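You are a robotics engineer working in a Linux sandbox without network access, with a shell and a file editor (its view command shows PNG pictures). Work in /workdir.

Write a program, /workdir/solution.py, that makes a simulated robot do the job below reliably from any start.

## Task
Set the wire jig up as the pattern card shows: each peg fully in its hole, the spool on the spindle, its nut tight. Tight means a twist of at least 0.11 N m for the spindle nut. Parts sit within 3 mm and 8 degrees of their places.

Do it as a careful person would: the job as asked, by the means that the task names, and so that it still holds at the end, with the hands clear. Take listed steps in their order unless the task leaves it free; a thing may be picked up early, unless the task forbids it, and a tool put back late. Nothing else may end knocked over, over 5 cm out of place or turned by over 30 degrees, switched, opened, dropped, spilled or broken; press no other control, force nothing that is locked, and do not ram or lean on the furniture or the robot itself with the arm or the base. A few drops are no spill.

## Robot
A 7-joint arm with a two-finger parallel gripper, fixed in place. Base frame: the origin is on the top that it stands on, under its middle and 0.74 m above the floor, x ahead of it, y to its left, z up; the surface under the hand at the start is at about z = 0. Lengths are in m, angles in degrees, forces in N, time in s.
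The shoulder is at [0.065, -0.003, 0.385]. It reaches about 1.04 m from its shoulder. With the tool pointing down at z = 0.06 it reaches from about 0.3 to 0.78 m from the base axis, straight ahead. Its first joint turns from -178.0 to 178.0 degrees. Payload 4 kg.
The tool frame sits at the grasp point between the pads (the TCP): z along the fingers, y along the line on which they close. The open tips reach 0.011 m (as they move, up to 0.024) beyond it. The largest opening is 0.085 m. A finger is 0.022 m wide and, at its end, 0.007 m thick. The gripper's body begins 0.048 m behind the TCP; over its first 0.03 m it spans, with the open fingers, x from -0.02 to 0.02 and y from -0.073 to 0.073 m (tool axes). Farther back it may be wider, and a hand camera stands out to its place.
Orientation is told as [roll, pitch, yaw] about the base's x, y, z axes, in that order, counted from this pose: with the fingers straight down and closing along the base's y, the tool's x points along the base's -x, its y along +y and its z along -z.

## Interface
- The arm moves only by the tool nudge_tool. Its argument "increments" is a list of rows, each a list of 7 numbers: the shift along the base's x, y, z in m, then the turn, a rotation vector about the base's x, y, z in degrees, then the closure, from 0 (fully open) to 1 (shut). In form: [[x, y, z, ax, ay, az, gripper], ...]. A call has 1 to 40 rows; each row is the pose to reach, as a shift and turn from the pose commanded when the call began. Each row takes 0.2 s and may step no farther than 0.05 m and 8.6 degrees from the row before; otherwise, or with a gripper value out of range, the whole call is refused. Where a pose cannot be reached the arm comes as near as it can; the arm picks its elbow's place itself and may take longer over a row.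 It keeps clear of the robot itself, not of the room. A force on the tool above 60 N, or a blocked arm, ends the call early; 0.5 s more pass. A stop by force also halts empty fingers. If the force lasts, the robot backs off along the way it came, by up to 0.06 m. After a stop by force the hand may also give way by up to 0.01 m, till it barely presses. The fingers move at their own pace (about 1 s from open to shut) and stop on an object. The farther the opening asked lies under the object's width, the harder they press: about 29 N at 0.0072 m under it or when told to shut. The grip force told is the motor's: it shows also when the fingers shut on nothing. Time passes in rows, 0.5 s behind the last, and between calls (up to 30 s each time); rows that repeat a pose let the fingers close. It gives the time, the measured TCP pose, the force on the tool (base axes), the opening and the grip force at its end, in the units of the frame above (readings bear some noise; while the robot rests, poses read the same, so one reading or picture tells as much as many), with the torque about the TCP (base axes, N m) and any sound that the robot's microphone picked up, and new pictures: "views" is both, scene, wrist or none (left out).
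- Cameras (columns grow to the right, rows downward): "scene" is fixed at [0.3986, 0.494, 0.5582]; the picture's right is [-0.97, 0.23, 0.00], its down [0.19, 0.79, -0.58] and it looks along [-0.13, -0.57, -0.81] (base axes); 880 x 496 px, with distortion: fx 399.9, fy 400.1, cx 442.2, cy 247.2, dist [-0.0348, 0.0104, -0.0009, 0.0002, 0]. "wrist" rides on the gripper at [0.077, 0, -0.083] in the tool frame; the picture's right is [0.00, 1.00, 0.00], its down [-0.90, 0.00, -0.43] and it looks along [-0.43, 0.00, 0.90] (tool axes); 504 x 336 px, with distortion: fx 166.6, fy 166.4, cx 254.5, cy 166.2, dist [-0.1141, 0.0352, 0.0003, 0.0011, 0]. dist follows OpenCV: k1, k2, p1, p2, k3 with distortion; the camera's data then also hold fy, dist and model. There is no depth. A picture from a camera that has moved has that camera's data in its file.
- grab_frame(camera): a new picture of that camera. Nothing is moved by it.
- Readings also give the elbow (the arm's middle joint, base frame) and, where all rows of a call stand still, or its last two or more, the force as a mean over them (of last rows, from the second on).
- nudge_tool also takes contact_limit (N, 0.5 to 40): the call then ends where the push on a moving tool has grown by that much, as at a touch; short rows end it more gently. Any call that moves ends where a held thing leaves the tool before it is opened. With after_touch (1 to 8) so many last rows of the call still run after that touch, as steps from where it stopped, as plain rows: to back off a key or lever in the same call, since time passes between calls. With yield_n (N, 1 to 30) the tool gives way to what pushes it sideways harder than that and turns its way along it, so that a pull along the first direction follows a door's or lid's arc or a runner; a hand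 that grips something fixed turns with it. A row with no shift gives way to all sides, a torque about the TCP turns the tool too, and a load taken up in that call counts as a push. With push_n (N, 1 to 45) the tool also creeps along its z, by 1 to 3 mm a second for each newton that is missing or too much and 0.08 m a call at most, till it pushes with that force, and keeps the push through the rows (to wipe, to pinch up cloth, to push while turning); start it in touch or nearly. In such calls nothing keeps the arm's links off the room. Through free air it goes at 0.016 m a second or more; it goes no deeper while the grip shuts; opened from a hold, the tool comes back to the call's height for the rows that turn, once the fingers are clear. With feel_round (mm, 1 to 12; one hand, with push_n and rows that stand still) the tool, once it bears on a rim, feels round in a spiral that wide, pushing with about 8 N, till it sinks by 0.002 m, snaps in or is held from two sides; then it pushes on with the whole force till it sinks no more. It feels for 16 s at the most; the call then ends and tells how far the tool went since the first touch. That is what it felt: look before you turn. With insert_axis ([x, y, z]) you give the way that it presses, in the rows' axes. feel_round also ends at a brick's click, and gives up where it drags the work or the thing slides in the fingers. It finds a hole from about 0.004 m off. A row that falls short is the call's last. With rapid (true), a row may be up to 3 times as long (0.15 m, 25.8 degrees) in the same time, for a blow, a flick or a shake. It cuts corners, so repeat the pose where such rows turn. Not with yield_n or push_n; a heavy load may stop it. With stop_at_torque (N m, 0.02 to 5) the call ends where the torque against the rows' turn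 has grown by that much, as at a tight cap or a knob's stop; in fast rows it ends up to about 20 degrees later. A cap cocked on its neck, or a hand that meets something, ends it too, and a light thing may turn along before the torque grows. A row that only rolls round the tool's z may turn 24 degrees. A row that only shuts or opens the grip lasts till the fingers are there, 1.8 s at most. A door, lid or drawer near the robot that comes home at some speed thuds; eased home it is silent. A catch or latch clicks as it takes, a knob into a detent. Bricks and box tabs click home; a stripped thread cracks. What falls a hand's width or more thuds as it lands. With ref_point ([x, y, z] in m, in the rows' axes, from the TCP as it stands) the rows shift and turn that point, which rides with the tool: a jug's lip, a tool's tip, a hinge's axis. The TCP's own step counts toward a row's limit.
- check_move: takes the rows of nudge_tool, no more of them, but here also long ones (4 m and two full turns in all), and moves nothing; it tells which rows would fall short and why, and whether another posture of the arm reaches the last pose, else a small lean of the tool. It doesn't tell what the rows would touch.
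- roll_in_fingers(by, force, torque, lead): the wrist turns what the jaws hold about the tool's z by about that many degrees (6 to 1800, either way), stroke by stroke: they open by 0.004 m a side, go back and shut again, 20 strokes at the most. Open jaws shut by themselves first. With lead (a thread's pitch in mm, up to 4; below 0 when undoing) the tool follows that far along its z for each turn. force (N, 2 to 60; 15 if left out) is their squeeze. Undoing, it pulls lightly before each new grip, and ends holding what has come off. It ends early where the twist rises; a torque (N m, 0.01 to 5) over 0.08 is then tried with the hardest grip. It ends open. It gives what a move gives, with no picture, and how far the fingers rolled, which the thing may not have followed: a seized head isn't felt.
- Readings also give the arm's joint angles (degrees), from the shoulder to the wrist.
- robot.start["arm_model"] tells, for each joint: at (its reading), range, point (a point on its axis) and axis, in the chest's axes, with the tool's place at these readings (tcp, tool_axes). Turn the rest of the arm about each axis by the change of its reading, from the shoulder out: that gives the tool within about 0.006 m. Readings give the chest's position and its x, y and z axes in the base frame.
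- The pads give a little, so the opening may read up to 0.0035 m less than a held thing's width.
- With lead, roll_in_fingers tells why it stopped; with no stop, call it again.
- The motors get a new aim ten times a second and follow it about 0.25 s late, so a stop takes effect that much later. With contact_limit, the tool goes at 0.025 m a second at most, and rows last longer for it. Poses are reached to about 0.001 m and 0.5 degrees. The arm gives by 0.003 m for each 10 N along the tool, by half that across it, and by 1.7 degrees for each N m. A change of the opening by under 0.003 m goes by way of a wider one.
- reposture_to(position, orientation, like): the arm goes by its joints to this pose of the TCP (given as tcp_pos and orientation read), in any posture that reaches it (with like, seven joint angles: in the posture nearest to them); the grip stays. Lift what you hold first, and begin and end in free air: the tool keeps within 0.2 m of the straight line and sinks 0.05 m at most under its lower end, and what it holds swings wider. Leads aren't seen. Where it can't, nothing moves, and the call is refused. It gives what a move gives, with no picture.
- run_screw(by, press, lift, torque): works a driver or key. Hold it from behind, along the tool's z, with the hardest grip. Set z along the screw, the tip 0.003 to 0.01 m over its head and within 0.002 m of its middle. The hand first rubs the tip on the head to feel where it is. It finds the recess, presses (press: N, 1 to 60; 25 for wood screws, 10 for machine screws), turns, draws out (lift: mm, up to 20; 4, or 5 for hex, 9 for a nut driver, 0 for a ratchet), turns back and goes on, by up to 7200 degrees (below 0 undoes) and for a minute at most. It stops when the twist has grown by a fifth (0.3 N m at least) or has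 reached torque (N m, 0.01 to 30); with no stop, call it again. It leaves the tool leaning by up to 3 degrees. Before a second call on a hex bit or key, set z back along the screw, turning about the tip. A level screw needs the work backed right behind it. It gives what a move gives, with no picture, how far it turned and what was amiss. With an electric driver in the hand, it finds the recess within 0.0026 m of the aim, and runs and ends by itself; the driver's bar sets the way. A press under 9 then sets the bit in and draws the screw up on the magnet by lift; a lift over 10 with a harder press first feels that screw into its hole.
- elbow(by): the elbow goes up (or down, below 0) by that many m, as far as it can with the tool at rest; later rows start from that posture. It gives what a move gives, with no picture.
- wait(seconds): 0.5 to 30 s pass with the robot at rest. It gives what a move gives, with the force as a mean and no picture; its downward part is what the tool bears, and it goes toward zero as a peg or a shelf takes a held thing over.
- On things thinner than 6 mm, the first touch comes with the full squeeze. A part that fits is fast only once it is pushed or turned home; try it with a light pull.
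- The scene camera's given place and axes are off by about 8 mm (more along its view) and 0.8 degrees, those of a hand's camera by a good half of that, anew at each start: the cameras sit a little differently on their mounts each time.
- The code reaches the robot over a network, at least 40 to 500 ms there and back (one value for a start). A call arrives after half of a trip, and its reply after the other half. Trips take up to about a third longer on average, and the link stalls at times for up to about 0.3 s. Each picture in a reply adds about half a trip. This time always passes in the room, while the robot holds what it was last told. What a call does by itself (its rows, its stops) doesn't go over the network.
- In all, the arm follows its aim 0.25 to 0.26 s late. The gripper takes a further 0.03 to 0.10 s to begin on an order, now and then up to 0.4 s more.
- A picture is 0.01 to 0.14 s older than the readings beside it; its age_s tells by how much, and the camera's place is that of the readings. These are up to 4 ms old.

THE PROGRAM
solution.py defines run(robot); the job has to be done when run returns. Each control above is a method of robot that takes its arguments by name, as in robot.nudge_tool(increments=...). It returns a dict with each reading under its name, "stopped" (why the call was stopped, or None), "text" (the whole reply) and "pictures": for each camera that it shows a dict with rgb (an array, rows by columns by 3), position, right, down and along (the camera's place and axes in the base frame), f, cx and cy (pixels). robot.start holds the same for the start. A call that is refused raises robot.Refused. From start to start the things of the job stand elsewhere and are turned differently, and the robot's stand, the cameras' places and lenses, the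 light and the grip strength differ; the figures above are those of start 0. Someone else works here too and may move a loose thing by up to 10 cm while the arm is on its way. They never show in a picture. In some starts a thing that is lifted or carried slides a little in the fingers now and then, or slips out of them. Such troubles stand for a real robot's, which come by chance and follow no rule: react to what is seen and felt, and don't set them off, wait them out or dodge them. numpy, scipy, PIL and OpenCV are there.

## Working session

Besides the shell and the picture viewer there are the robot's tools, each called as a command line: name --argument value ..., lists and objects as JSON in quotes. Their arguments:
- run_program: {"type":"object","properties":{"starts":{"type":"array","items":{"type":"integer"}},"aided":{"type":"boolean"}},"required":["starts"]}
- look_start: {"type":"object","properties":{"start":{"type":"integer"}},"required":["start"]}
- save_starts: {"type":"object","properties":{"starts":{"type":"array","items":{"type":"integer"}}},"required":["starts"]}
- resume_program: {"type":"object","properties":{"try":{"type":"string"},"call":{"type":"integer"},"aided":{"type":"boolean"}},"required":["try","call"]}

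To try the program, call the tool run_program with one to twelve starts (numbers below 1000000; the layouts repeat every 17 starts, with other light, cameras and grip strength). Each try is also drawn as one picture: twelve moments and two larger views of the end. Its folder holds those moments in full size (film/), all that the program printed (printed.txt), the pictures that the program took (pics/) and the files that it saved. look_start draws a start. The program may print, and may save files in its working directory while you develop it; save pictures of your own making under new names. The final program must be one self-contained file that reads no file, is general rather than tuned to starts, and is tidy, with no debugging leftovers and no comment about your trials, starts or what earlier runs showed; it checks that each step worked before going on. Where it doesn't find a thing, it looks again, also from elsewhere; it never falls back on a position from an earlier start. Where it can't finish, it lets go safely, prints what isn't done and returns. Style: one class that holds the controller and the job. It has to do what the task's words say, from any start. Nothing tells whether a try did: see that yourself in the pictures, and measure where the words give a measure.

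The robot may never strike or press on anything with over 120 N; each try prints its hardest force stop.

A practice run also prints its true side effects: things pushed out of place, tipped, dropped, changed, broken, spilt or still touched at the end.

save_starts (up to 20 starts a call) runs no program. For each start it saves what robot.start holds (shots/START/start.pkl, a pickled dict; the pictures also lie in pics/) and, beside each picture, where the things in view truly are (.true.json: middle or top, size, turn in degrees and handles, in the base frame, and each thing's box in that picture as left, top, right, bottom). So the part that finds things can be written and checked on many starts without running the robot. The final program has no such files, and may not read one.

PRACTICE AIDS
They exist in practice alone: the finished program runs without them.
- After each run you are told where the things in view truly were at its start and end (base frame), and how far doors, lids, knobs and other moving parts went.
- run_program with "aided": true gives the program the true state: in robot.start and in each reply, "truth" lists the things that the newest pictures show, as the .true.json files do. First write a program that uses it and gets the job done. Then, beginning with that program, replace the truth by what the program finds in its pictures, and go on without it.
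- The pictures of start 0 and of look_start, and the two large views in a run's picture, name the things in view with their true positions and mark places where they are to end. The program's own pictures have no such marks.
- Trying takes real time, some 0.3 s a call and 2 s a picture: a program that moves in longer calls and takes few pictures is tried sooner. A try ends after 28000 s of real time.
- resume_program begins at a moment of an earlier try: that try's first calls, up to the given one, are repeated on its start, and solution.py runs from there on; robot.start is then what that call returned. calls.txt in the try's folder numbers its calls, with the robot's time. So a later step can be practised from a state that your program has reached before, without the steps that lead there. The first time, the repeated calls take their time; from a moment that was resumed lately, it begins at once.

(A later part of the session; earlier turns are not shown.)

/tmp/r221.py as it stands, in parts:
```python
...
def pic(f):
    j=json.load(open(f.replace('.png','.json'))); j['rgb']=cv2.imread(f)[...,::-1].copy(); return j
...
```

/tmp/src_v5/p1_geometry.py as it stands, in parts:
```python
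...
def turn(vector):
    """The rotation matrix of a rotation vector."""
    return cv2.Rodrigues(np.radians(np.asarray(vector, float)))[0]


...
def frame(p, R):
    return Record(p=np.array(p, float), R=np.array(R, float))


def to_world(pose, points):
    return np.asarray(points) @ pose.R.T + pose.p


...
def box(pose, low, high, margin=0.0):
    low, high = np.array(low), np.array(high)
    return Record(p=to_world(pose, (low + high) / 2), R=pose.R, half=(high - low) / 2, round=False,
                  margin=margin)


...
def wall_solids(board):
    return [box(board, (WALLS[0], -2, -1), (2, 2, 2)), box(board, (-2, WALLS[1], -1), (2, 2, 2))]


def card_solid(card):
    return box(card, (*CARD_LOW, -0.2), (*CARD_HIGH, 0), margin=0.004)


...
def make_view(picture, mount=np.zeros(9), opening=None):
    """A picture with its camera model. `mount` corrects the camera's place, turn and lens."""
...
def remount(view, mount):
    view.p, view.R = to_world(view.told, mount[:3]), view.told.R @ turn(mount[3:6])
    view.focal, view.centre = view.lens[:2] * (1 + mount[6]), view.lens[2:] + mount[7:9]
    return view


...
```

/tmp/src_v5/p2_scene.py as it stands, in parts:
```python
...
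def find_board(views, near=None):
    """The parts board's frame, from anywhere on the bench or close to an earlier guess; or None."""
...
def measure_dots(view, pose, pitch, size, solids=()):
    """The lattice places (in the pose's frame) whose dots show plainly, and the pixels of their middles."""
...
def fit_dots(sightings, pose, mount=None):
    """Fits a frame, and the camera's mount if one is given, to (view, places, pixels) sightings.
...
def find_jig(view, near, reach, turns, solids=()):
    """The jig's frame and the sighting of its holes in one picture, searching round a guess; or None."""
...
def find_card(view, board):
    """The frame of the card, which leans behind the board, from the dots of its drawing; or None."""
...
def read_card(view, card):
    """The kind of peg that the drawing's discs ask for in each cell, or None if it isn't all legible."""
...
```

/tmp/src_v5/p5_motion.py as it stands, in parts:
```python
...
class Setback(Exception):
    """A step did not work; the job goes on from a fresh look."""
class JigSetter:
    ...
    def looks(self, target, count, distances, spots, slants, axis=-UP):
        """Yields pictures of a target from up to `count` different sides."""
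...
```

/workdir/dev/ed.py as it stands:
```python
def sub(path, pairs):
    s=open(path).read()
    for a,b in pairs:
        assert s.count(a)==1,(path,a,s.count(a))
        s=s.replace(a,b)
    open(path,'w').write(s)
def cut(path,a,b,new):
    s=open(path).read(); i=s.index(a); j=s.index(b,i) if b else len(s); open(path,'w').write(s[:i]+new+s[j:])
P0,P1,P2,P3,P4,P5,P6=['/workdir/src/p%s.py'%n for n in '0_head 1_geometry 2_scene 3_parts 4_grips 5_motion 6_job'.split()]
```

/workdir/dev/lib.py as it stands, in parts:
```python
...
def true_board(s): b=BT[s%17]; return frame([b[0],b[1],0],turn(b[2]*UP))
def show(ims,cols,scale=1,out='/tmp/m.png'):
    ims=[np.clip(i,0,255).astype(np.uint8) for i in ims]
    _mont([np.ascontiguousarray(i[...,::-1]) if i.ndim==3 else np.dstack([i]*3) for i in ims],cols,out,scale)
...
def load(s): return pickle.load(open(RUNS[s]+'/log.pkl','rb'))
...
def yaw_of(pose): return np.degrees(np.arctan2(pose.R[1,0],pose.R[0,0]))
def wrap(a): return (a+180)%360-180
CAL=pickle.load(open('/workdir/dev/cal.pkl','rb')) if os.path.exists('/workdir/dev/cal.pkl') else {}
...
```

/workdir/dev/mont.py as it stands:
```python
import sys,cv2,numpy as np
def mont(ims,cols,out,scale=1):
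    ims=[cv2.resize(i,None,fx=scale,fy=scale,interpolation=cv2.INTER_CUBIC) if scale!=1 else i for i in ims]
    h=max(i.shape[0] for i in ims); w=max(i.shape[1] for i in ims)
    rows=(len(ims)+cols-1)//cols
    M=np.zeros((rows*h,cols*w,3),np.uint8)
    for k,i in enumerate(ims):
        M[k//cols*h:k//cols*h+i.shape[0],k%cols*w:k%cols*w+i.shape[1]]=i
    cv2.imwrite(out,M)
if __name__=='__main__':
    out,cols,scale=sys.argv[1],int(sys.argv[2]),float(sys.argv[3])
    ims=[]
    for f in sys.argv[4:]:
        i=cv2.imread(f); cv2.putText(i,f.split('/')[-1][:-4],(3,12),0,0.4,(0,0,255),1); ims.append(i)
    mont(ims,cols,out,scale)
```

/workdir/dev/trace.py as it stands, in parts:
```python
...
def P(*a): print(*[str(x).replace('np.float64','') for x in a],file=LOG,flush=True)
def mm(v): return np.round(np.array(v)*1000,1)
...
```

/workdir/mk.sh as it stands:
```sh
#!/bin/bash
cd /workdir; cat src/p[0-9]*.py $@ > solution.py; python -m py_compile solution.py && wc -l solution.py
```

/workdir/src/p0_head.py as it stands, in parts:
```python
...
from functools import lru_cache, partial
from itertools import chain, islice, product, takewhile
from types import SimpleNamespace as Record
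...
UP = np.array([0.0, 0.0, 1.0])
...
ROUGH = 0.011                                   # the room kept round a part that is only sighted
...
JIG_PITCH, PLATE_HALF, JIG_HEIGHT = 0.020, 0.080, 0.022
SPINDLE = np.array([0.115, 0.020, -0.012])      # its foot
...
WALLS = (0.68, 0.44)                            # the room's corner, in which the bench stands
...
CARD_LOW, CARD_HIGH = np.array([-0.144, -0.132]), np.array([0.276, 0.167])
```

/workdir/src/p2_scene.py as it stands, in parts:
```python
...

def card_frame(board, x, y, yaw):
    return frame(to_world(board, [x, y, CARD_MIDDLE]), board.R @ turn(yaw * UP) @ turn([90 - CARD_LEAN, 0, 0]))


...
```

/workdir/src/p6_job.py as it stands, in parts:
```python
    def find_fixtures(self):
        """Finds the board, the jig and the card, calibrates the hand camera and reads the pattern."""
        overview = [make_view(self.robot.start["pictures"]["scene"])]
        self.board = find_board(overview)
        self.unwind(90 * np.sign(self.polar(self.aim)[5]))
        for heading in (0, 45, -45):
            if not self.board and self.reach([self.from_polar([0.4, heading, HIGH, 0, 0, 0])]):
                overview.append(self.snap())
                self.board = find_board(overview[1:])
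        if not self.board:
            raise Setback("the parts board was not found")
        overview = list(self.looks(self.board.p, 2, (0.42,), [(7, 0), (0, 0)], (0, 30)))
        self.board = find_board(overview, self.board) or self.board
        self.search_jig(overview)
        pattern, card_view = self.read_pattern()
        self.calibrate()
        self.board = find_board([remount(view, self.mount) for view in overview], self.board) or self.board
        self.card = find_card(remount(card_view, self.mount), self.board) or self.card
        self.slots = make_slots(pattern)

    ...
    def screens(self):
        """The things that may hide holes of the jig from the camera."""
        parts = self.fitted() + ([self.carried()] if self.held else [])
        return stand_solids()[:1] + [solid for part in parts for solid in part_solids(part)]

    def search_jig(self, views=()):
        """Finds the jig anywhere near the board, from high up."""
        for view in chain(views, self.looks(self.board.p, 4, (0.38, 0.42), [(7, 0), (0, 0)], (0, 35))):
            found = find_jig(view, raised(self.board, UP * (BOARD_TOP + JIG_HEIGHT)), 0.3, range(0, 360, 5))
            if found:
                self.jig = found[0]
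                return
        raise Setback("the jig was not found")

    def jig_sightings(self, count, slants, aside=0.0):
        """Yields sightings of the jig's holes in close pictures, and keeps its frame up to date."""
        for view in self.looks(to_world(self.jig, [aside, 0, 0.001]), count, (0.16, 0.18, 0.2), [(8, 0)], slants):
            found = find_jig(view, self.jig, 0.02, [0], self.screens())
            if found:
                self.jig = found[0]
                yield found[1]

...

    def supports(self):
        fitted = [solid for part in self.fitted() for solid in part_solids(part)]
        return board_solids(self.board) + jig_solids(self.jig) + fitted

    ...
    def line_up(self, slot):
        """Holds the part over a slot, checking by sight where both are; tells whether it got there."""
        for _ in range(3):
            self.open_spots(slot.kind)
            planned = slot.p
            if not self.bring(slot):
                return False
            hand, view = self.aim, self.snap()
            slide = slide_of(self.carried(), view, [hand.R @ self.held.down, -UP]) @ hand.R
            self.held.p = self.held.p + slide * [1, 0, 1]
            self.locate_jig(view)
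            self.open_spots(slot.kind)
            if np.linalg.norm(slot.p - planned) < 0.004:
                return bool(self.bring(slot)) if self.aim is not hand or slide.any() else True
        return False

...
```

```bash
cd /workdir && cat dev/ed.py; cat dev/trace.py; cat dev/mock.py | head -70; grep -n "jig_sightings\|card_solid\|search_jig" -r src dev/*.py | cut -c1-170; cat > /tmp/mounts.py <<'E'
exec(open('/workdir/dev/lib.py').read())
M={s:c['mount'] for s,c in CAL.items()}
for f in sorted(glob.glob('/workdir/runs/0[12]*/log.pkl')):
    try:
        D=pickle.load(open(f,'rb'))
        if 'mount' in D and D['mount'].any(): M[int(f.split('start')[1].split('/')[0])]=D['mount']
    except Exception as e: pass
A=np.array(list(M.values()))*[1e3,1e3,1e3,1,1,1,1,1,1]; print(len(A),'\nmean',A.mean(0),'\nstd',A.std(0),'\nmax',abs(A).max(0))
E
python /tmp/mounts.py
```

```text
def sub(path, pairs):
    s=open(path).read()
    for a,b in pairs:
        assert s.count(a)==1,(path,a,s.count(a))
        s=s.replace(a,b)
    open(path,'w').write(s)
def cut(path,a,b,new):
    s=open(path).read(); i=s.index(a); j=s.index(b,i) if b else len(s); open(path,'w').write(s[:i]+new+s[j:])
P0,P1,P2,P3,P4,P5,P6=['/workdir/src/p%s.py'%n for n in '0_head 1_geometry 2_scene 3_parts 4_grips 5_motion 6_job'.split()]


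import pickle, time, traceback
LOG=open('log.txt','w')
np.set_printoptions(precision=4,suppress=True,linewidth=200)
def P(*a): print(*[str(x).replace('np.float64','') for x in a],file=LOG,flush=True)
def mm(v): return np.round(np.array(v)*1000,1)
NAMES={'copper spool':'spool','spindle nut':'nut'}
def run(robot):
    J=JigSetter(robot); t0=time.time(); snaps=[]; stack=[]; last={'truth':[]}
    def centre(p): sh=SHAPES[p.kind]; return p.p+p.axis*(sh[0][1]+sh[-1][2])/2
    def versus(p):
        T=[t for t in last['truth'] or [] if NAMES.get(t['name'],t['name'])==p.kind]
        if not T: return '-'
        t=min(T,key=lambda t:np.linalg.norm(centre(p)-t['centre']))
        return 'err %s tilt %.0f/%s'%(mm(centre(p)-t['centre']),angle(p.axis,-UP),t['tilt'])
    def brief(x):
        if isinstance(x,Record):
            if hasattr(x,'name'): return str(x.name or 'tilt%d'%x.tilt)
            if hasattr(x,'kind'): return '%s%s %.2f'%(x.kind,mm(x.p),getattr(x,'score',0))
            if hasattr(x,'R'): return 'pose%s%s'%(mm(x.p),np.round(J.polar(x)[3:]))
        if isinstance(x,float): return '%.4f'%x
        return str(x)[:60] if isinstance(x,(str,bool,int,np.bool_,type(None))) else '.'
    def wrap(name):
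        f=getattr(J,name)
        def g(*a,**k):
            stack.append(name); t=time.time()
            P(' '*len(stack)+'>',name,*[brief(x) for x in a],'@%.0f/%.0f'%(J.reading['clock'],t-t0))
            try: r=f(*a,**k)
            except Setback as e: P(' '*len(stack)+'!',name,e); stack.pop(); raise
            extra=''
            if name=='inspect' and r: extra=versus(r)
            if name=='pick': extra='held %s pitch %.0f w %.4f'%(mm(J.held.p),pitch_of(J.held.axis),J.reading['gripper_width'])
            if name=='survey_jig': extra=' '.join('%s%.2f%s%.0f'%(p.kind[0],p.score,np.round(to_local(J.jig,p.p)*1e3),angle(p.axis,-UP)) for p in J.loose if J.on_jig(p,.02))+' TRUE '+' '.join('%s%s%d'%(NAMES.get(t['name'],t['name'])[0],np.round(to_local(J.jig,t['centre'])*1e3),t['tilt']) for t in last['truth'] or [] if NAMES.get(t['name'],t['name']) in SHAPES and J.on_jig(Record(p=t['centre']),.02) and not any(np.linalg.norm(f.p-t['centre'])<.008 for f in J.fitted()))
            if name=='survey': extra=' '.join('%s%.2f'%(p.kind[0],p.score) for p in J.loose)
            if name in('calibrate','locate_jig','search_jig'):
                T=[t for t in last['truth'] or [] if t['name']=='wire jig']
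                extra='%s %s'%(mm(J.jig.p),T and mm(to_world(J.jig,[.0335,0,0])-T[0]['centre']))+(str(np.round(J.mount*[1e3,1e3,1e3,1,1,1,100,1,1],1)) if name=='calibrate' else '')
            if name=='touch': extra='F %s'%J.reading['ft_force']
            if name=='find_fixtures': extra=[s.name[0]+s.name[-2:] for s in J.slots]
            if r is not None or extra: P(' '*len(stack)+'<',name,brief(r),extra,'%.0fs'%(time.time()-t))
            stack.pop(); return r
        setattr(J,name,g)
    for n in 'find_fixtures read_pattern search_jig locate_jig calibrate survey inspect plan_pick pick touch set_down insert screw_down press_home recover unwind bring review survey_jig is_tight is_seated line_up shove swing_to'.split():
        if hasattr(J,n): wrap(n)
    def tool(name):
        f=getattr(robot,name)
        def g(**k):
            try: r=f(**k)
            except robot.Refused as e: P(' '*len(stack),'  * REFUSED',name,str(e)[:200]); raise
            if name=='grab_frame':
                last['truth']=r.get('truth'); pic=dict(r['pictures'][k['camera']])
                pic['rgb']=cv2.imencode('.png',np.asarray(pic['rgb'],np.uint8))[1]
                snaps.append(dict(stack=list(stack),cam=k['camera'],pic=pic,truth=r.get('truth'),width=J.reading['gripper_width'],hand=J.measured(),held=J.held and Record(**vars(J.held)),jig=J.jig,mount=J.mount,filled=[s.filled for s in J.slots],clock=J.reading['clock']))
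                if J.held: P(' '*len(stack),'  snap',len(snaps)-1,'in hand',versus(J.carried()))
                elif stack[-1:]==['pick']: P(' '*len(stack),'  snap',len(snaps)-1)
            elif name!='nudge_tool' or 'push_n' in k or (r['stopped'] and "row's line" not in r['stopped']):
                P(' '*len(stack),'  *',name,{a:b for a,b in k.items() if a in('feel_round','by')},mm(r['tcp_pos']),'F',r['ft_force'],'q',np.round(r['joint angles']),r['stopped'],*[(a,b) for a,b in r.items() if a not in robot.start and a not in('truth',"joints allow a turn about the tool's z of")])
            return r
        setattr(robot,name,g)
    for n in('nudge_tool','grab_frame','reposture_to','elbow','roll_in_fingers'): tool(n)
    global seen_at
    sa=seen_at
    def seen_at(*a):
        r=sa(*a); P(' '*len(stack),'  seen_at %.2f'%r,a[0].kind); return r
    global slide_of,label_side
    so,ls=slide_of,label_side
    def slide_of(*a):
        r=so(*a)
        if r.any(): P(' '*len(stack),'  SLIDE',mm(r))
        return r
    def label_side(*a):
        r=ls(*a); P(' '*len(stack),'  label %.2f'%(r*a[1][2])); return r
    if 'inject' in globals(): inject(J,robot,P)
    try: J.run()
    except Exception: print(traceback.format_exc()[-500:]); P(traceback.format_exc())
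    P('END',J.reading['clock'],round(time.time()-t0))
    pickle.dump(dict(snaps=snaps,board=J.board,card=J.card,jig=J.jig,mount=J.mount,slots=J.slots),open('log.pkl','wb'))
"""kinematic Monte-Carlo of the planner: python dev/mock.py seed0 seed1"""
import os; os.environ['OMP_NUM_THREADS']=os.environ['OPENBLAS_NUM_THREADS']='1'
exec(open('/workdir/dev/lib.py').read())
cv2.setNumThreads(1)
A=pickle.load(open('/workdir/dev/parts.pkl','rb'))
PAT={(1,2):PEGS[0],(5,2):PEGS[0],(1,5):PEGS[1],(5,5):PEGS[1],(2,0):PEGS[2],(4,0):PEGS[2],(3,2):PEGS[2],(3,4):PEGS[2],(3,6):PEGS[2]}
POOL={k:[Record(kind=k,p=to_local(CAL[s]['board'],p.p),axis=p.axis@CAL[s]['board'].R) for s in CAL for p in A[s]['parts'] if p.kind==k] for k in SHAPES}
def layout(seed):
    r=np.random.default_rng(seed); s=r.choice(list(CAL)); c=CAL[s]; b=c['board']
    card=c['card']
    for _ in range(1000):
        y=r.uniform(-.16,.03); tilt=4.5*(y<-.1); R=b.R@turn([tilt,0,0])@turn(r.uniform(0,360)*UP)
        mid=to_world(b,[r.uniform(0,.1),y,.034-.003*(tilt>0)]); jig=frame(mid-R[:,0]*.0335,R)
        if min(gap_to(so,to_world(jig,mesh([-.083,.15],[-.083,.083],[-.01]))).min() for so in stand_solids())>.02: break
    parts=[]; fixed=jig_solids(jig)+stand_solids()+[card_solid(card)]
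    for k in list(PAT.values())+['spool','nut']:
        for _ in range(1000):
            q=POOL[k][r.integers(len(POOL[k]))]; p=Record(kind=k,p=to_world(b,q.p),axis=b.R@q.axis,margin=.0015,score=r.uniform(.6,1))
            u=r.random()
            if u<.3:
                loc=np.r_[r.uniform(-.36,.33),r.uniform(-.2,.17),0]; on=abs(loc[0])<.29 and abs(loc[1])<.095
                way=r.choice(3,p=[.6,.2,.2] if k in PEGS else [.1,.8,.1]); a=r.uniform(0,6.3)
                p.axis=[np.array([np.cos(a),np.sin(a),0]),-UP,UP][way]; h=[SHAPES[k][0][0],SHAPES[k][-1][2],-SHAPES[k][0][1]][way]
                p.p=to_world(b,loc)+UP*(h+.012*on)
                if clearance(part_points(p)+UP*.0005,board_solids(b))<0: continue
            if np.hypot(*p.p[:2])<.94 and clearance(part_points(p)+UP*.001,fixed+[so for o in parts for so in part_solids(o)],far=.001)>=0.0005: parts.append(p); break
    return s,b,card,jig,parts
class Refused(Exception): pass
class Mock(JigSetter):
    def __init__(s,seed):
        n,b,card,jig,parts=layout(seed); start=dict(A[n]['start'])
        super().__init__(Record(start=start,Refused=Refused,nudge_tool=s.nudge,reposture_to=s.rep,elbow=s.elb))
        s.n,s.board,s.card,s.jig,s.loose,s.slots,s.clutter=n,b,card,jig,parts,make_slots(PAT),.03
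        s.log=[]; s.want=None; s.truth=list(parts); s.reps=0
        h=s.from_polar([.45,20,HIGH,0,0,0]); s.put(h,s.posture(h)); s.aim=h
    def put(s,pose,q,w=None):
        s.reading=dict(s.reading,tcp_pos=pose.p,orientation=Rotation.from_matrix(pose.R@TOOL_DOWN).as_euler('xyz',degrees=True),stopped=None); s.reading['joint angles']=list(q)
        if w is not None: s.reading['gripper_width']=w
        return s.reading
    def ik(s,poses,q):
        q=np.array(q,float)
        for pose in poses:
            for _ in range(3):
                j,a,t=s.skeleton(q); Jm=np.hstack([np.cross(a,t.p-j),a]).T; e=np.r_[pose.p-t.p,np.radians(turn_between(t.R,pose.R))]
                q+=np.degrees(Jm.T@np.linalg.solve(Jm@Jm.T+1e-4*np.eye(6),e))
        if np.any(q<s.arm.limits[0]) or np.any(q>s.arm.limits[1]): s.log.append('LIMIT%s'%np.round(q))
        return q
    def nudge(s,increments,**k):
        poses=[frame(s.aim.p+r[:3],turn(r[3:6])@s.aim.R) for r in increments]; w=(1-increments[-1][6])*WIDE
        return s.put(poses[-1],s.ik(poses,s.reading['joint angles']),max(w,s.want.width) if s.want and w==0 else w)
    def rep(s,position,orientation,like):
        s.reps+=1; pose=frame(position,Rotation.from_euler('xyz',orientation,degrees=True).as_matrix()@TOOL_DOWN); return s.put(pose,s.ik([pose],like))
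    def elb(s,by):
        q=np.array(s.reading['joint angles']); pose=s.measured()
        for _ in range(20):
            j,a,t=s.skeleton(q); n=np.linalg.svd(np.hstack([np.cross(a,t.p-j),a]).T)[2][-1]
            if abs(q[2])<10: break
            q2=s.ik([pose],q-4*n*np.sign(n[2]*q[2]))
            if not s.arm_clear(q2): break
            q=q2
        return s.put(pose,q)
    def snap(s): return Record(p=to_world(s.aim,CAMERA))
    def locate_jig(s,g=None):
        if not g and not list(s.looks(s.jig.p+UP*.001,1,(.16,.18,.2),[(8,0)],(0,30))): s.log.append('NOJIGVIEW')
    def survey(s,wide=False): s.loose=list(s.truth); s.log.append('survey')
    def survey_jig(s): pass
    def review(s): pass
    def inspect(s,rough):
        s.set_fingers(WIDE); spots = [(22, 0), (18, 30), (18, -30), (-8, 28), (-8, -28), (0, 0)]
        n=len(list(s.looks(rough.p, 3, (0.125, 0.145, 0.17, 0.2), spots, (15, 48))))
src/p6_job.py:14:        self.search_jig(overview)
src/p6_job.py:39:    def search_jig(self, views=()):
src/p6_job.py:48:    def jig_sightings(self, count, slants, aside=0.0):
src/p6_job.py:63:            if next(self.jig_sightings(2, (0, 30)), None):
src/p6_job.py:65:            self.search_jig()
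src/p6_job.py:71:            sightings = list(self.jig_sightings(1, (0, 12))) + list(self.jig_sightings(4, (25, 42)))
src/p6_job.py:80:            self.search_jig()
src/p6_job.py:139:        sightings = list(self.jig_sightings(3, (10, 35))) + list(self.jig_sightings(2, (10, 35), aside=0.07))
src/p5_motion.py:107:        card = card_solid(self.card) if self.card else box(self.board, (-0.35, 0.13, 0), (0.35, WALLS[1], 0.27))
src/p1_geometry.py:186:def card_solid(card):
dev/lib.py:44:    back=[card_solid(c['card'])]+jig_solids(c['jig'])[:2]+stand_solids()[:2]+wall_solids(b)
dev/mock.py:15:    parts=[]; fixed=jig_solids(jig)+stand_solids()+[card_solid(card)]
dev/t_jig.py:9:    J.set_fingers=J.locate_jig=lambda *a:0; J.jig_sightings=lambda c,s,aside=0:[] if aside else sg; J.looks=lambda *a:vs; allp.clear()
dev/t_moved.py:15:        fixed=[card_solid(J.card)]+stand_solids()+board_solids(J.board)+jig_solids(J.jig)
dev/trace.py:36:            if name in('calibrate','locate_jig','search_jig'):
dev/trace.py:44:    for n in 'find_fixtures read_pattern search_jig locate_jig calibrate survey inspect plan_pick pick touch set_down insert screw_down press_home recover
69 
mean [-0.579  0.223  0.058  0.208 -0.092 -0.    -0.003 -0.992 -1.332] 
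std [2.531 2.594 5.612 0.261 0.318 0.336 0.003 0.242 0.338] 
max [ 8.585  6.228 15.631  0.728  0.872  1.038  0.01   1.644  2.179]
```

```bash
cd /workdir && cp -r src /tmp/src_v6 && cat > /tmp/e.py <<'E'
exec(open('/workdir/dev/ed.py').read())
sub(P0,[("from itertools import chain, islice, product, takewhile","from itertools import chain, combinations, islice, product, takewhile")])
sub(P1,[('''def card_solid(card):
    return box(card, (*CARD_LOW, -0.2), (*CARD_HIGH, 0), margin=0.004)''','''def card_solid(card, rough=False):
    return box(card, (*CARD_LOW, -0.2), (*CARD_HIGH, 0), margin=0.004 + ROUGH * rough)''')])
sub(P5,[('''        card = card_solid(self.card) if self.card else box(self.board, (-0.35, 0.13, 0), (0.35, WALLS[1], 0.27))
        return wall_solids(self.board) + [card]
''','''        if not self.card:
            return wall_solids(self.board) + [box(self.board, (-0.35, 0.13, 0), (0.35, WALLS[1], 0.27))]
        return wall_solids(self.board) + [card_solid(self.card, rough=not self.slots)]
''')])
sub(P2,[('''def card_frame(board, x, y, yaw):''','''def same_jig(one, other):
    """Whether two measurements put the jig in the same place."""
    marks = np.array([SPINDLE, -SPINDLE / 2])
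    return np.linalg.norm(to_world(one, marks) - to_world(other, marks), axis=1).max() < 0.004


def fit_mount(sightings, jig):
    """The jig's frame and the camera's mount on which at least four pictures of the holes agree; or None.

    The first fit leaves out pictures in which the holes were matched a row off.
    """
    for chosen in chain(*(combinations(sightings, count) for count in range(len(sightings), 2, -1))):
        pose, mount, errors = fit_dots(chosen, jig, np.zeros(9))
        if max(errors) < 0.6:
            again = [(view, *measure_dots(remount(view, mount), pose, JIG_PITCH, 0.0045)) for view, _, _ in sightings]
            again = [sighting for sighting in again if len(sighting[1]) >= 14]
            if len(again) >= 4:
                pose, mount, errors = fit_dots(again, pose, mount)
                if max(errors) < 0.6:
                    return pose, mount
    return None


def card_frame(board, x, y, yaw):''')])
sub(P6,[('''        overview = list(self.looks(self.board.p, 2, (0.42,), [(7, 0), (0, 0)], (0, 30)))
''','''        overview = list(self.overviews(2))
'''),
('''    def find_fixtures(self):''','''    def overviews(self, count):
        """Yields pictures of the whole board, from high up."""
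        return self.looks(self.board.p + UP * 0.07, count, (0.35,), [(7, 0), (0, 0)], (0, 20 + 5 * count))

    def find_fixtures(self):'''),
('''        self.board = find_board(overview)
        self.unwind''','''        self.board, self.jig = self.board or find_board(overview), None
        self.unwind'''),
('''chain(views, self.looks(self.board.p, 4, (0.38, 0.42), [(7, 0), (0, 0)], (0, 35))):''','''chain(views, self.overviews(4)):'''),
('''        sightings = list(self.jig_sightings(3, (10, 35))) + list(self.jig_sightings(2, (10, 35), aside=0.07))
''','''        views = chain(self.jig_views(3, (10, 35)), self.jig_views(2, (10, 35), aside=0.07))
        sightings = [sighting for jig, sighting in self.jig_in(views) if same_jig(jig, self.jig)]
''')])
cut(P6,'    def jig_sightings(','    def supports(','''    def jig_views(self, count, slants, aside=0.0):
        """Yields close pictures of the jig."""
        return self.looks(to_world(self.jig, [aside, 0, 0.001]), count, (0.16, 0.18, 0.2), [(8, 0)], slants)

    def jig_in(self, views):
        """Yields the jig's frame and the sighting of its holes for each picture that shows it near its place."""
        return filter(None, (find_jig(view, self.jig, 0.02, [0], self.screens()) for view in views))

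    def locate_jig(self, glimpses=()):
        """Measures the jig anew, until a picture bears out an earlier one; one taken in passing may do."""
        earlier = [self.jig]
        for slant in (30, 30, 40):
            for jig, _ in self.jig_in(chain(glimpses, self.jig_views(3, (0, slant)))):
                self.jig = jig
                if any(same_jig(jig, other) for other in earlier):
                    return
                earlier.append(jig)
            glimpses = ()
            self.search_jig()
        raise Setback("the jig could not be measured")

    def calibrate(self):
        """Fits the hand camera's mount and lens to the jig's holes, seen from several sides."""
        sightings = []
        for slants in ((25, 42), (15, 35), (20, 50)):
            for count, limits in ((1, (0, 12)), (4, slants)):
                for jig, sighting in self.jig_in(self.jig_views(count, limits)):
                    self.jig, sightings = jig, sightings[-5:] + [sighting]
            fitted = fit_mount(sightings, self.jig)
            if fitted:
                self.jig, self.mount = fitted
                return
            self.search_jig()
        raise Setback("the hand camera could not be calibrated")

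''')
sub(P6,[("self.locate_jig(view)","self.locate_jig([view])")])
E
python /tmp/e.py && ./mk.sh && sed -n 1,30p src/p6_job.py && cat >> /tmp/r221.py <<'E'
t=time.time(); r=fit_mount(S,jig); print('fit_mount',r[0].p,r[1]*[1e3,1e3,1e3,1,1,1,1,1,1],time.time()-t)
for k in('021','024','026','029','031'):
    v=make_view(pic(d+k+'_wrist.png'),r[1],.0853); f=find_jig(v,r[0],.02,[0]); print(k,f and (f[0].p,len(f[1][1])))
for k in('011','016','019'):
    for m in (np.zeros(9),r[1]):
        v=make_view(pic(d+k+'_wrist.png'),m,.0853); c=find_card(v,b); print(k,c and (c.p,yaw_of(c),read_card(v,c) and len(read_card(v,c))))
E
python /tmp/r221.py | tail -12
```

```text
1897 solution.py
    def overviews(self, count):
        """Yields pictures of the whole board, from high up."""
        return self.looks(self.board.p + UP * 0.07, count, (0.35,), [(7, 0), (0, 0)], (0, 20 + 5 * count))

    def find_fixtures(self):
        """Finds the board, the jig and the card, calibrates the hand camera and reads the pattern."""
        overview = [make_view(self.robot.start["pictures"]["scene"])]
        self.board, self.jig = self.board or find_board(overview), None
        self.unwind(90 * np.sign(self.polar(self.aim)[5]))
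        for heading in (0, 45, -45):
            if not self.board and self.reach([self.from_polar([0.4, heading, HIGH, 0, 0, 0])]):
                overview.append(self.snap())
                self.board = find_board(overview[1:])
        if not self.board:
            raise Setback("the parts board was not found")
        overview = list(self.overviews(2))
        self.board = find_board(overview, self.board) or self.board
        self.search_jig(overview)
        pattern, card_view = self.read_pattern()
        self.calibrate()
        self.board = find_board([remount(view, self.mount) for view in overview], self.board) or self.board
        self.card = find_card(remount(card_view, self.mount), self.board) or self.card
        self.slots = make_slots(pattern)

    def read_pattern(self):
        """Reads the card from one side after another until two pictures agree."""
        patterns = []
        for slant in (30, 40, 50, 55):
            guess = self.card or card_frame(self.board, -0.06, 0.22, 0)
            for view in self.looks(guess.p, 3, (0.28, 0.32, 0.36), [(13, 0)], (0, slant), -guess.R[:, 2]):
fit_mount [0.478 0.144 0.034] [-11.705   2.686  10.356   0.122  -0.297   0.263  -0.003  -1.199  -1.109] 0.35920214653015137
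021 (array([0.478, 0.144, 0.034]), 49)
024 (array([0.478, 0.144, 0.034]), 48)
026 (array([0.478, 0.144, 0.034]), 49)
029 (array([0.478, 0.145, 0.034]), 49)
031 (array([0.478, 0.144, 0.034]), 47)
011 (array([0.651, 0.045, 0.127]), np.float64(-137.0673407229877), 9)
011 (array([0.66 , 0.053, 0.118]), np.float64(-137.30989130255054), None)
016 (array([0.667, 0.064, 0.126]), np.float64(-137.1446270974969), None)
016 (array([0.66 , 0.053, 0.118]), np.float64(-137.32544458237118), None)
019 (array([0.66 , 0.063, 0.129]), np.float64(-137.0318732150441), 9)
019 (array([0.659, 0.052, 0.118]), np.float64(-137.300065731057), 9)
```

```bash
cd /workdir && cat >> /tmp/r221.py <<'E'
ims=[]
for f,m in ((d+'011_wrist.png',np.zeros(9)),(d+'011_wrist.png',r[1]),('/workdir/runs/026_start222/pics/000_wrist.png',np.zeros(9)),('/workdir/runs/026_start223/pics/000_wrist.png',np.zeros(9))):
    v=make_view(pic(f),m,.0853); im=v.rgb.copy(); e=cv2.morphologyEx((v.free>0).astype(np.uint8),cv2.MORPH_GRADIENT,np.ones((2,2),np.uint8))>0; im[e]=(255,0,255); ims.append(im)
show(ims,2,1.1)
E
python /tmp/r221.py >/dev/null; for s in 221 222 223; do cat runs/026_start$s/pics/000_wrist.json | tr -d '\n '; echo; done
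```

```text
{"position":[0.4016,-0.1359,0.4468],"right":[-0.0001,1.0,0.0001],"down":[0.9025,0.0001,0.4306],"along":[0.4306,0.0001,-0.9025],"f":166.6,"cx":254.5,"cy":166.2,"fy":166.4,"dist":[-0.1141,0.0352,0.0003,0.0011,0],"model":"radial","age_s":0.033}
{"position":[0.3889,0.2788,0.4294],"right":[-0.0,1.0,0.0003],"down":[0.9031,-0.0001,0.4293],"along":[0.4293,0.0002,-0.9031],"f":166.6,"cx":254.5,"cy":166.2,"fy":166.4,"dist":[-0.1141,0.0352,0.0003,0.0011,0],"model":"radial","age_s":0.026}
{"position":[0.0915,0.3991,0.3931],"right":[-0.0005,1.0,0.0004],"down":[0.9033,0.0003,0.429],"along":[0.429,0.0006,-0.9033],"f":166.6,"cx":254.5,"cy":166.2,"fy":166.4,"dist":[-0.1141,0.0352,0.0003,0.0011,0],"model":"radial","age_s":0.037}
```

View /tmp/m.png

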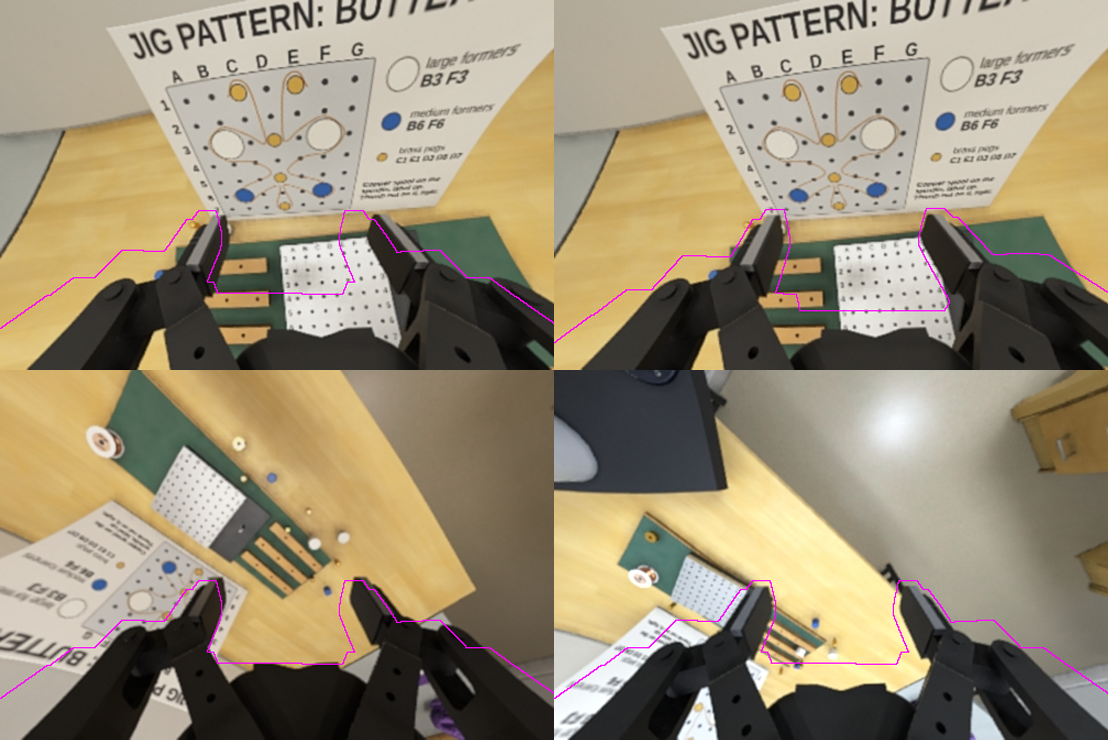

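```bash
cd /workdir && cat > /tmp/e.py <<'E'
exec(open('/workdir/dev/ed.py').read())
sub(P6,[('''        self.board = find_board(overview, self.board) or self.board
        self.search_jig''','''        self.board = find_board(overview, None if self.setbacks else self.board) or self.board
        self.search_jig''')])
E
python /tmp/e.py; cat > dev/faults.py <<'E'


def inject(J,robot,P):
    global fit_mount, read_card
    fm,rc=fit_mount,read_card; n={'fm':0,'rc':0,'lu':0}
    def fit_mount(*a):
        n['fm']+=1; t=time.process_time(); r=fm(*a); P('   fit_mount',len(a[0]),r and mm(r[1][:3]),'%.1fs'%(time.process_time()-t)); return r if n['fm']>4 else None
    def read_card(*a):
        n['rc']+=1; r=rc(*a); P('   read_card',r and len(r)); return r if n['rc']>7 else None
    lu=J.line_up; rnd=np.random.default_rng(int(J.reading['tcp_pos'][0]*1e4)%1000)
    def line_up(slot):
        n['lu']+=1
        if n['lu'] in(2,5,8,10,11):
            a=rnd.uniform(0,6.3); r=rnd.choice([.02,.05,.09])
            J.jig=frame(J.jig.p+[r*np.cos(a),r*np.sin(a),0],turn(rnd.uniform(-20,20)*(r>.03)*UP)@J.jig.R); P('   FAULT jig off by',r)
        return lu(slot)
    J.line_up=line_up
E
./mk.sh dev/trace.py dev/faults.py; ls shots
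```

```text
1992 solution.py
0
1
10
11
12
13
14
15
16
17
19
192
2
25
3
34
4
5
6
7
8
9
```

run_program --starts '[221,229,228,227]' --aided true

```text
start 221: the program ran to its end; ended at 1394 s after 744 calls; force stops 0; side effects: none; picture: runs/027_start221/film.png
truly, at the start (base frame, m): wire jig middle [0.454, 0.12, 0.035], turned -135.0 degrees; large former middle [0.351, 0.217, 0.016], turned -10.0 degrees; large former middle [0.691, 0.192, 0.016], turned -115.0 degrees; medium former middle [0.465, 0.322, 0.016], turned 102.0 degrees; medium former middle [0.723, 0.33, 0.016], turned -92.0 degrees; brass peg middle [0.493, 0.343, 0.016], turned 151.0 degrees; brass peg middle [0.675, 0.319, 0.03], turned -6.0 degrees; brass peg middle [0.419, 0.252, 0.016], turned -59.0 degrees; brass peg middle [0.742, 0.224, 0.016], turned 157.0 degrees; brass peg middle [0.555, 0.374, 0.016], turned 168.0 degrees; copper spool middle [0.23, 0.098, 0.011], turned -115.0 degrees; spindle nut middle [0.323, 0.152, 0.007], turned -47.0 degrees; jig pattern card middle [0.635, -0.016, 0.133], turned -137.0 degrees
truly, at the end (base frame, m): wire jig middle [0.454, 0.121, 0.035], turned -135.0 degrees; large former middle [0.52, 0.159, 0.039], turned -25.0 degrees; large former middle [0.463, 0.102, 0.039], turned -15.0 degrees; medium former middle [0.478, 0.201, 0.039], turned 71.0 degrees; medium former middle [0.421, 0.145, 0.039], turned -92.0 degrees; brass peg middle [0.491, 0.13, 0.039], turned 46.0 degrees; brass peg middle [0.463, 0.159, 0.039], turned -87.0 degrees; brass peg middle [0.436, 0.187, 0.039], turned -59.0 degrees; brass peg middle [0.505, 0.088, 0.039], turned -93.0 degrees; brass peg middle [0.534, 0.116, 0.039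], turned 153.0 degrees; copper spool middle [0.41, 0.05, 0.033], turned -130.0 degrees; spindle nut middle [0.41, 0.049, 0.053], turned -76.0 degrees; jig parts board middle [0.478, 0.144, 0.013], turned -135.0 degrees; jig pattern card middle [0.635, -0.016, 0.133], turned -137.0 degrees
Setback: the hand camera could not be calibrated.
Setback: the brass peg left the fingers.
Setback: the fingers missed the brass peg.
The jig is set up as the card shows.

start 229: the program ran to its end; ended at 1410 s after 790 calls; force stops 0; side effects: none; picture: runs/027_start229/film.png
truly, at the start (base frame, m): wire jig middle [0.347, -0.017, 0.033], turned -163.0 degrees; large former middle [0.514, 0.014, 0.016], turned -75.0 degrees; large former middle [0.783, -0.206, 0.016], turned -58.0 degrees; medium former middle [0.42, -0.188, 0.028], turned -138.0 degrees; medium former middle [0.689, -0.229, 0.028], turned 109.0 degrees; brass peg middle [0.749, -0.255, 0.016], turned 89.0 degrees; brass peg middle [0.618, -0.25, 0.006], turned 63.0 degrees; brass peg middle [0.69, -0.161, 0.021], turned 148.0 degrees; brass peg middle [0.57, -0.15, 0.03], turned -52.0 degrees; brass peg middle [0.511, -0.246, 0.016], turned -64.0 degrees; copper spool middle [0.314, -0.2, 0.023], turned 75.0 degrees; spindle nut middle [0.195, -0.253, 0.012], turned -4.0 degrees; jig pattern card middle [0.417, -0.373, 0.133], turned -178.0 degrees; jig parts board middle [0.44, -0.136, 0.013], turned -180.0 degrees
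truly, at the end (base frame, m): wire jig middle [0.348, -0.016, 0.033], turned -163.0 degrees; large former middle [0.424, -0.013, 0.036], turned -103.0 degrees; large former middle [0.347, -0.036, 0.038], turned -84.0 degrees; medium former middle [0.406, 0.044, 0.031], turned -120.0 degrees; medium former middle [0.329, 0.021, 0.033], turned 127.0 degrees; brass peg middle [0.362, 0.052, 0.03], turned 91.0 degrees; brass peg middle [0.416, -0.056, 0.04], turned -84.0 degrees; brass peg middle [0.378, -0.068, 0.041], turned 68.0 degrees; brass peg middle [0.374, 0.013, 0.034], turned -21.0 degrees; brass peg middle [0.386, -0.024, 0.037], turned 14.0 degrees; copper spool middle [0.276, -0.059, 0.035], turned 79.0 degrees; spindle nut middle [0.276, -0.057, 0.054], turned -142.0 degrees; jig parts board middle [0.44, -0.137, 0.013], turned -180.0 degrees; jig pattern card middle [0.417, -0.373, 0.133], turned -178.0 degrees
Setback: the pattern card could not be read.
Setback: the hand camera could not be calibrated.
Setback: large former in F3: it did not go in.
Setback: large former in F3: it did not go in.
The jig is set up as the card shows.

start 228: the program ran to its end; ended at 1493 s after 692 calls; force stops 0; side effects: none; picture: runs/027_start228/film.png
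truly, at the start (base frame, m): wire jig middle [0.644, 0.236, 0.035], turned 0.0 degrees; large former middle [0.508, 0.1, 0.016], turned -31.0 degrees; large former middle [0.415, 0.118, 0.016], turned 126.0 degrees; medium former middle [0.354, 0.325, 0.028], turned 0.0 degrees; medium former middle [0.488, 0.198, 0.03], turned 65.0 degrees; brass peg middle [0.37, 0.116, 0.006], turned 15.0 degrees; brass peg middle [0.335, 0.371, 0.016], turned 156.0 degrees; brass peg middle [0.368, 0.096, 0.016], turned 121.0 degrees; brass peg middle [0.328, 0.107, 0.016], turned 4.0 degrees; brass peg middle [0.721, 0.105, 0.016], turned -111.0 degrees; copper spool middle [0.868, 0.202, 0.023], turned -56.0 degrees; spindle nut middle [0.569, 0.109, 0.007], turned 171.0 degrees; jig parts board middle [0.61, 0.236, 0.013], turned 0.0 degrees; jig pattern card middle [0.609, 0.478, 0.133], turned -9.0 degrees
truly, at the end (base frame, m): wire jig middle [0.643, 0.236, 0.035], turned 0.0 degrees; large former middle [0.569, 0.256, 0.039], turned -19.0 degrees; large former middle [0.65, 0.256, 0.039], turned 171.0 degrees; medium former middle [0.65, 0.196, 0.039], turned -19.0 degrees; medium former middle [0.57, 0.196, 0.039], turned 81.0 degrees; brass peg middle [0.609, 0.216, 0.039], turned -162.0 degrees; brass peg middle [0.63, 0.296, 0.039], turned 155.0 degrees; brass peg middle [0.59, 0.296, 0.039], turned 29.0 degrees; brass peg middle [0.61, 0.176, 0.039], turned 4.0 degrees; brass peg middle [0.609, 0.256, 0.039], turned -21.0 degrees; copper spool middle [0.724, 0.256, 0.033], turned -85.0 degrees; spindle nut middle [0.725, 0.256, 0.053], turned -166.0 degrees; jig pattern card middle [0.609, 0.478, 0.133], turned -9.0 degrees; jig parts board middle [0.61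, 0.236, 0.013], turned 0.0 degrees
Setback: the hand camera could not be calibrated.
Setback: the medium former left the fingers.
The jig is set up as the card shows.

start 227: the program ran to its end; ended at 1558 s after 876 calls; force stops 0; side effects: none; picture: runs/027_start227/film.png
truly, at the start (base frame, m): wire jig middle [0.296, 0.252, 0.031], turned 146.0 degrees; large former middle [0.61, 0.403, 0.016], turned 27.0 degrees; large former middle [0.527, 0.443, 0.016], turned -96.0 degrees; medium former middle [0.411, 0.132, 0.028], turned -53.0 degrees; medium former middle [0.486, 0.126, 0.028], turned -177.0 degrees; brass peg middle [0.378, 0.107, 0.028], turned -115.0 degrees; brass peg middle [0.488, 0.389, 0.016], turned -16.0 degrees; brass peg middle [0.659, 0.229, 0.016], turned 100.0 degrees; brass peg middle [0.631, 0.261, 0.028], turned -122.0 degrees; brass peg middle [0.451, 0.034, 0.016], turned 110.0 degrees; copper spool middle [0.203, 0.064, 0.023], turned 155.0 degrees; spindle nut middle [0.218, -0.012, 0.019], turned 179.0 degrees; jig pattern card middle [0.593, -0.063, 0.133], turned -125.0 degrees; jig parts board middle [0.407, 0.144, 0.013], turned -135.0 degrees
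truly, at the end (base frame, m): wire jig middle [0.293, 0.253, 0.031], turned 146.0 degrees; large former middle [0.276, 0.24, 0.034], turned 37.0 degrees; large former middle [0.342, 0.195, 0.039], turned -144.0 degrees; medium former middle [0.376, 0.245, 0.039], turned -40.0 degrees; medium former middle [0.309, 0.289, 0.034], turned -151.0 degrees; brass peg middle [0.309, 0.217, 0.037], turned -89.0 degrees; brass peg middle [0.27, 0.195, 0.036], turned -20.0 degrees; brass peg middle [0.331, 0.251, 0.036], turned 127.0 degrees; brass peg middle [0.354, 0.284, 0.036], turned -142.0 degrees; brass peg middle [0.303, 0.173, 0.039], turned 135.0 degrees; copper spool middle [0.215, 0.282, 0.025], turned -134.0 degrees; spindle nut middle [0.213, 0.283, 0.044], turned -109.0 degrees; jig parts board middle [0.407, 0.143, 0.013], turned -135.0 degrees
Setback: the hand camera could not be calibrated.
Setback: large former in B3: it did not go in.
The jig is set up as the card shows.
```

save_starts --starts '[5000,5001,5002,5003,5004,5005,5006,5007,5008,5009,5010,5011,5012,5013,5014,5015,5016,5017,5018,5019]'

```text
shots/5000: start.pkl, pics/000_scene.true.json, pics/000_wrist.true.json
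shots/5001: start.pkl, pics/000_scene.true.json, pics/000_wrist.true.json
shots/5002: start.pkl, pics/000_scene.true.json, pics/000_wrist.true.json
shots/5003: start.pkl, pics/000_scene.true.json, pics/000_wrist.true.json
shots/5004: start.pkl, pics/000_scene.true.json, pics/000_wrist.true.json
shots/5005: start.pkl, pics/000_scene.true.json, pics/000_wrist.true.json
shots/5006: start.pkl, pics/000_scene.true.json, pics/000_wrist.true.json
shots/5007: start.pkl, pics/000_scene.true.json, pics/000_wrist.true.json
shots/5008: start.pkl, pics/000_scene.true.json, pics/000_wrist.true.json
shots/5009: start.pkl, pics/000_scene.true.json, pics/000_wrist.true.json
shots/5010: start.pkl, pics/000_scene.true.json, pics/000_wrist.true.json
shots/5011: start.pkl, pics/000_scene.true.json, pics/000_wrist.true.json
shots/5012: start.pkl, pics/000_scene.true.json, pics/000_wrist.true.json
shots/5013: start.pkl, pics/000_scene.true.json, pics/000_wrist.true.json
shots/5014: start.pkl, pics/000_scene.true.json, pics/000_wrist.true.json
shots/5015: start.pkl, pics/000_scene.true.json, pics/000_wrist.true.json
shots/5016: start.pkl, pics/000_scene.true.json, pics/000_wrist.true.json
shots/5017: start.pkl, pics/000_scene.true.json, pics/000_wrist.true.json
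shots/5018: start.pkl, pics/000_scene.true.json, pics/000_wrist.true.json
shots/5019: start.pkl, pics/000_scene.true.json, pics/000_wrist.true.json
```

```bash
cd /workdir && for s in 221 229 228 227; do echo "== $s"; grep -E "read_card|fit_mount" runs/027_start$s/log.txt | sed 's/ *read_card//' | tr '\n' ' '; echo; done; for s in 229 227; do echo "== $s"; grep -n -E "FAULT|line_up|locate_jig|search_jig|insert|< bring|> bring" runs/027_start$s/log.txt | grep -B14 "insert False" | cut -c1-140; done
```

```text
== 221
 9  9  9  9  9  9  9  9  9    fit_mount 5 [-11.3   2.3  10.6] 0.3s    fit_mount 6 [-11.4   2.2  10.6] 0.3s    fit_mount 6 [-11.8   2.1  10.9] 0.3s  9  9    fit_mount 5 [-11.7   2.2  10.9] 0.2s    fit_mount 6 [-12.2   2.3  10.1] 0.3s 
== 229
 9  9  9  9  9  9  9  9  9    fit_mount 5 [0.4 2.5 0.3] 0.2s    fit_mount 6 [ 0.2  2.4 -1.2] 0.3s    fit_mount 6 [ 0.6  2.5 -1.9] 0.3s  9  9    fit_mount 5 [ 0.6  2.2 -0.6] 0.2s    fit_mount 6 [ 0.3  1.9 -0.9] 0.2s 
== 228
 9  9  9  None  9  9  9  9  9    fit_mount 5 [-5.1  3.8 -1.8] 0.3s    fit_mount 6 [-5.   4.2 -1.8] 0.3s    fit_mount 6 [-4.7  3.6 -1.4] 0.3s  9  9    fit_mount 5 [-5.2  4.1 -1.7] 0.2s    fit_mount 6 None 9.3s    fit_mount 6 [-4.4  4.  -1.7] 0.3s 
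== 227
 9  9  9  9  9  9  9  9  9    fit_mount 5 [-0.4  1.1 -9.5] 0.3s    fit_mount 6 [-1.   1.4 -8.5] 0.3s    fit_mount 6 [-0.8  1.6 -8.5] 0.3s  9  9    fit_mount 5 [-0.4  1.6 -7.9] 0.3s    fit_mount 6 [-0.6  1.5 -8.3] 0.3s 
== 229
159: > insert medium former in F6 @370/243
160:  > line_up medium former in F6 @370/243
161:   > bring medium former in F6 @370/243
162:   < bring pose[328.7  21.5  53.9][-5.  0. 73.]  2s
164:   > locate_jig . @373/246
165:   < locate_jig None [379.2  -6.1  30.6] [ 0.3  0.6 -1.6] 0s
166:  < line_up True  3s
169: < insert True  7s
188:  > bring tilt90 @410/267
190:  < bring pose[558.1  30.6  25.2][45. -3. 87.]  3s
205: > insert large former in F3 @445/292
206:  > line_up large former in F3 @445/292
207:   > bring large former in F3 @445/292
218:  < line_up False  9s
219: < insert False  9s
222:   > bring tilt90 @460/302
223:   < bring pose[618.1  57.2  27.7][-40.   4.  84.]  4s
237: > insert large former in F3 @498/327
238:   FAULT jig off by 0.02
239:  > line_up large former in F3 @498/327
240:   > bring large former in F3 @498/327
246:   < bring pose[357.  -13.9  52.9][-45. -30. -53.]  9s
248:   > locate_jig . @509/337
262:   < locate_jig None [378.1  -7.7  30.5] [-0.8 -0.9 -1.6] 22s
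263:   > bring large former in F3 @533/359
271:  < line_up False  39s
272: < insert False  39s
== 227
63:   < search_jig None [317.4 228.   24.8] [-6.4 -5.5 -8. ] 2s
82: > insert medium former in B6 @255/163
83:  > line_up medium former in B6 @255/163
84:   > bring medium former in B6 @255/163
85:   < bring pose[377.3 245.4  60.6][ -4.  -0. 139.]  1s
87:   > locate_jig . @256/164
88:   < locate_jig None [323.4 232.5  32.2] [-0.5 -1.  -1. ] 0s
89:  < line_up True  2s
92: < insert True  6s
109: > insert large former in B3 @293/185
110:   FAULT jig off by 0.09
111:  > line_up large former in B3 @293/185
112:   > bring large former in B3 @293/185
113:  < line_up False  0s
114: < insert False  0s
```

```bash
cd /workdir && cat > dev/t_board.py <<'E'
exec(open('/workdir/dev/lib.py').read())
for s in range(int(sys.argv[1]),int(sys.argv[2])):
    st=pickle.load(open('/workdir/shots/%d/start.pkl'%s,'rb')); b=find_board([make_view(st['pictures']['scene'])]); t=true_board(s)
    print(s,s%17,b and (np.round((b.p-t.p)[:2]*1e3).tolist(),round(wrap(yaw_of(b)-yaw_of(t)))),end='; ')
E
python dev/t_board.py 5000 5020
```

```text
5000 2 ([-20.0, 6.0], -2); 5001 3 ([4.0, 2.0], 0); 5002 4 ([21.0, -5.0], -1); 5003 5 ([11.0, 1.0], 0); 5004 6 ([-6.0, -7.0], 0); 5005 7 ([2.0, -28.0], -1); 5006 8 ([6.0, 8.0], 0); 5007 9 ([16.0, -6.0], 0); 5008 10 ([0.0, 1.0], 1); 5009 11 ([-4.0, -14.0], -1); 5010 12 ([6.0, -8.0], 0); 5011 13 ([6.0, -9.0], 0); 5012 14 ([6.0, 20.0], 0); 5013 15 ([-0.0, -9.0], -1); 5014 16 ([10.0, 2.0], 1); 5015 0 ([-8.0, 15.0], -1); 5016 1 ([9.0, -8.0], 0); 5017 2 ([5.0, -13.0], 1); 5018 3 ([-6.0, 2.0], -1); 5019 4 ([14.0, -4.0], 0); 
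```

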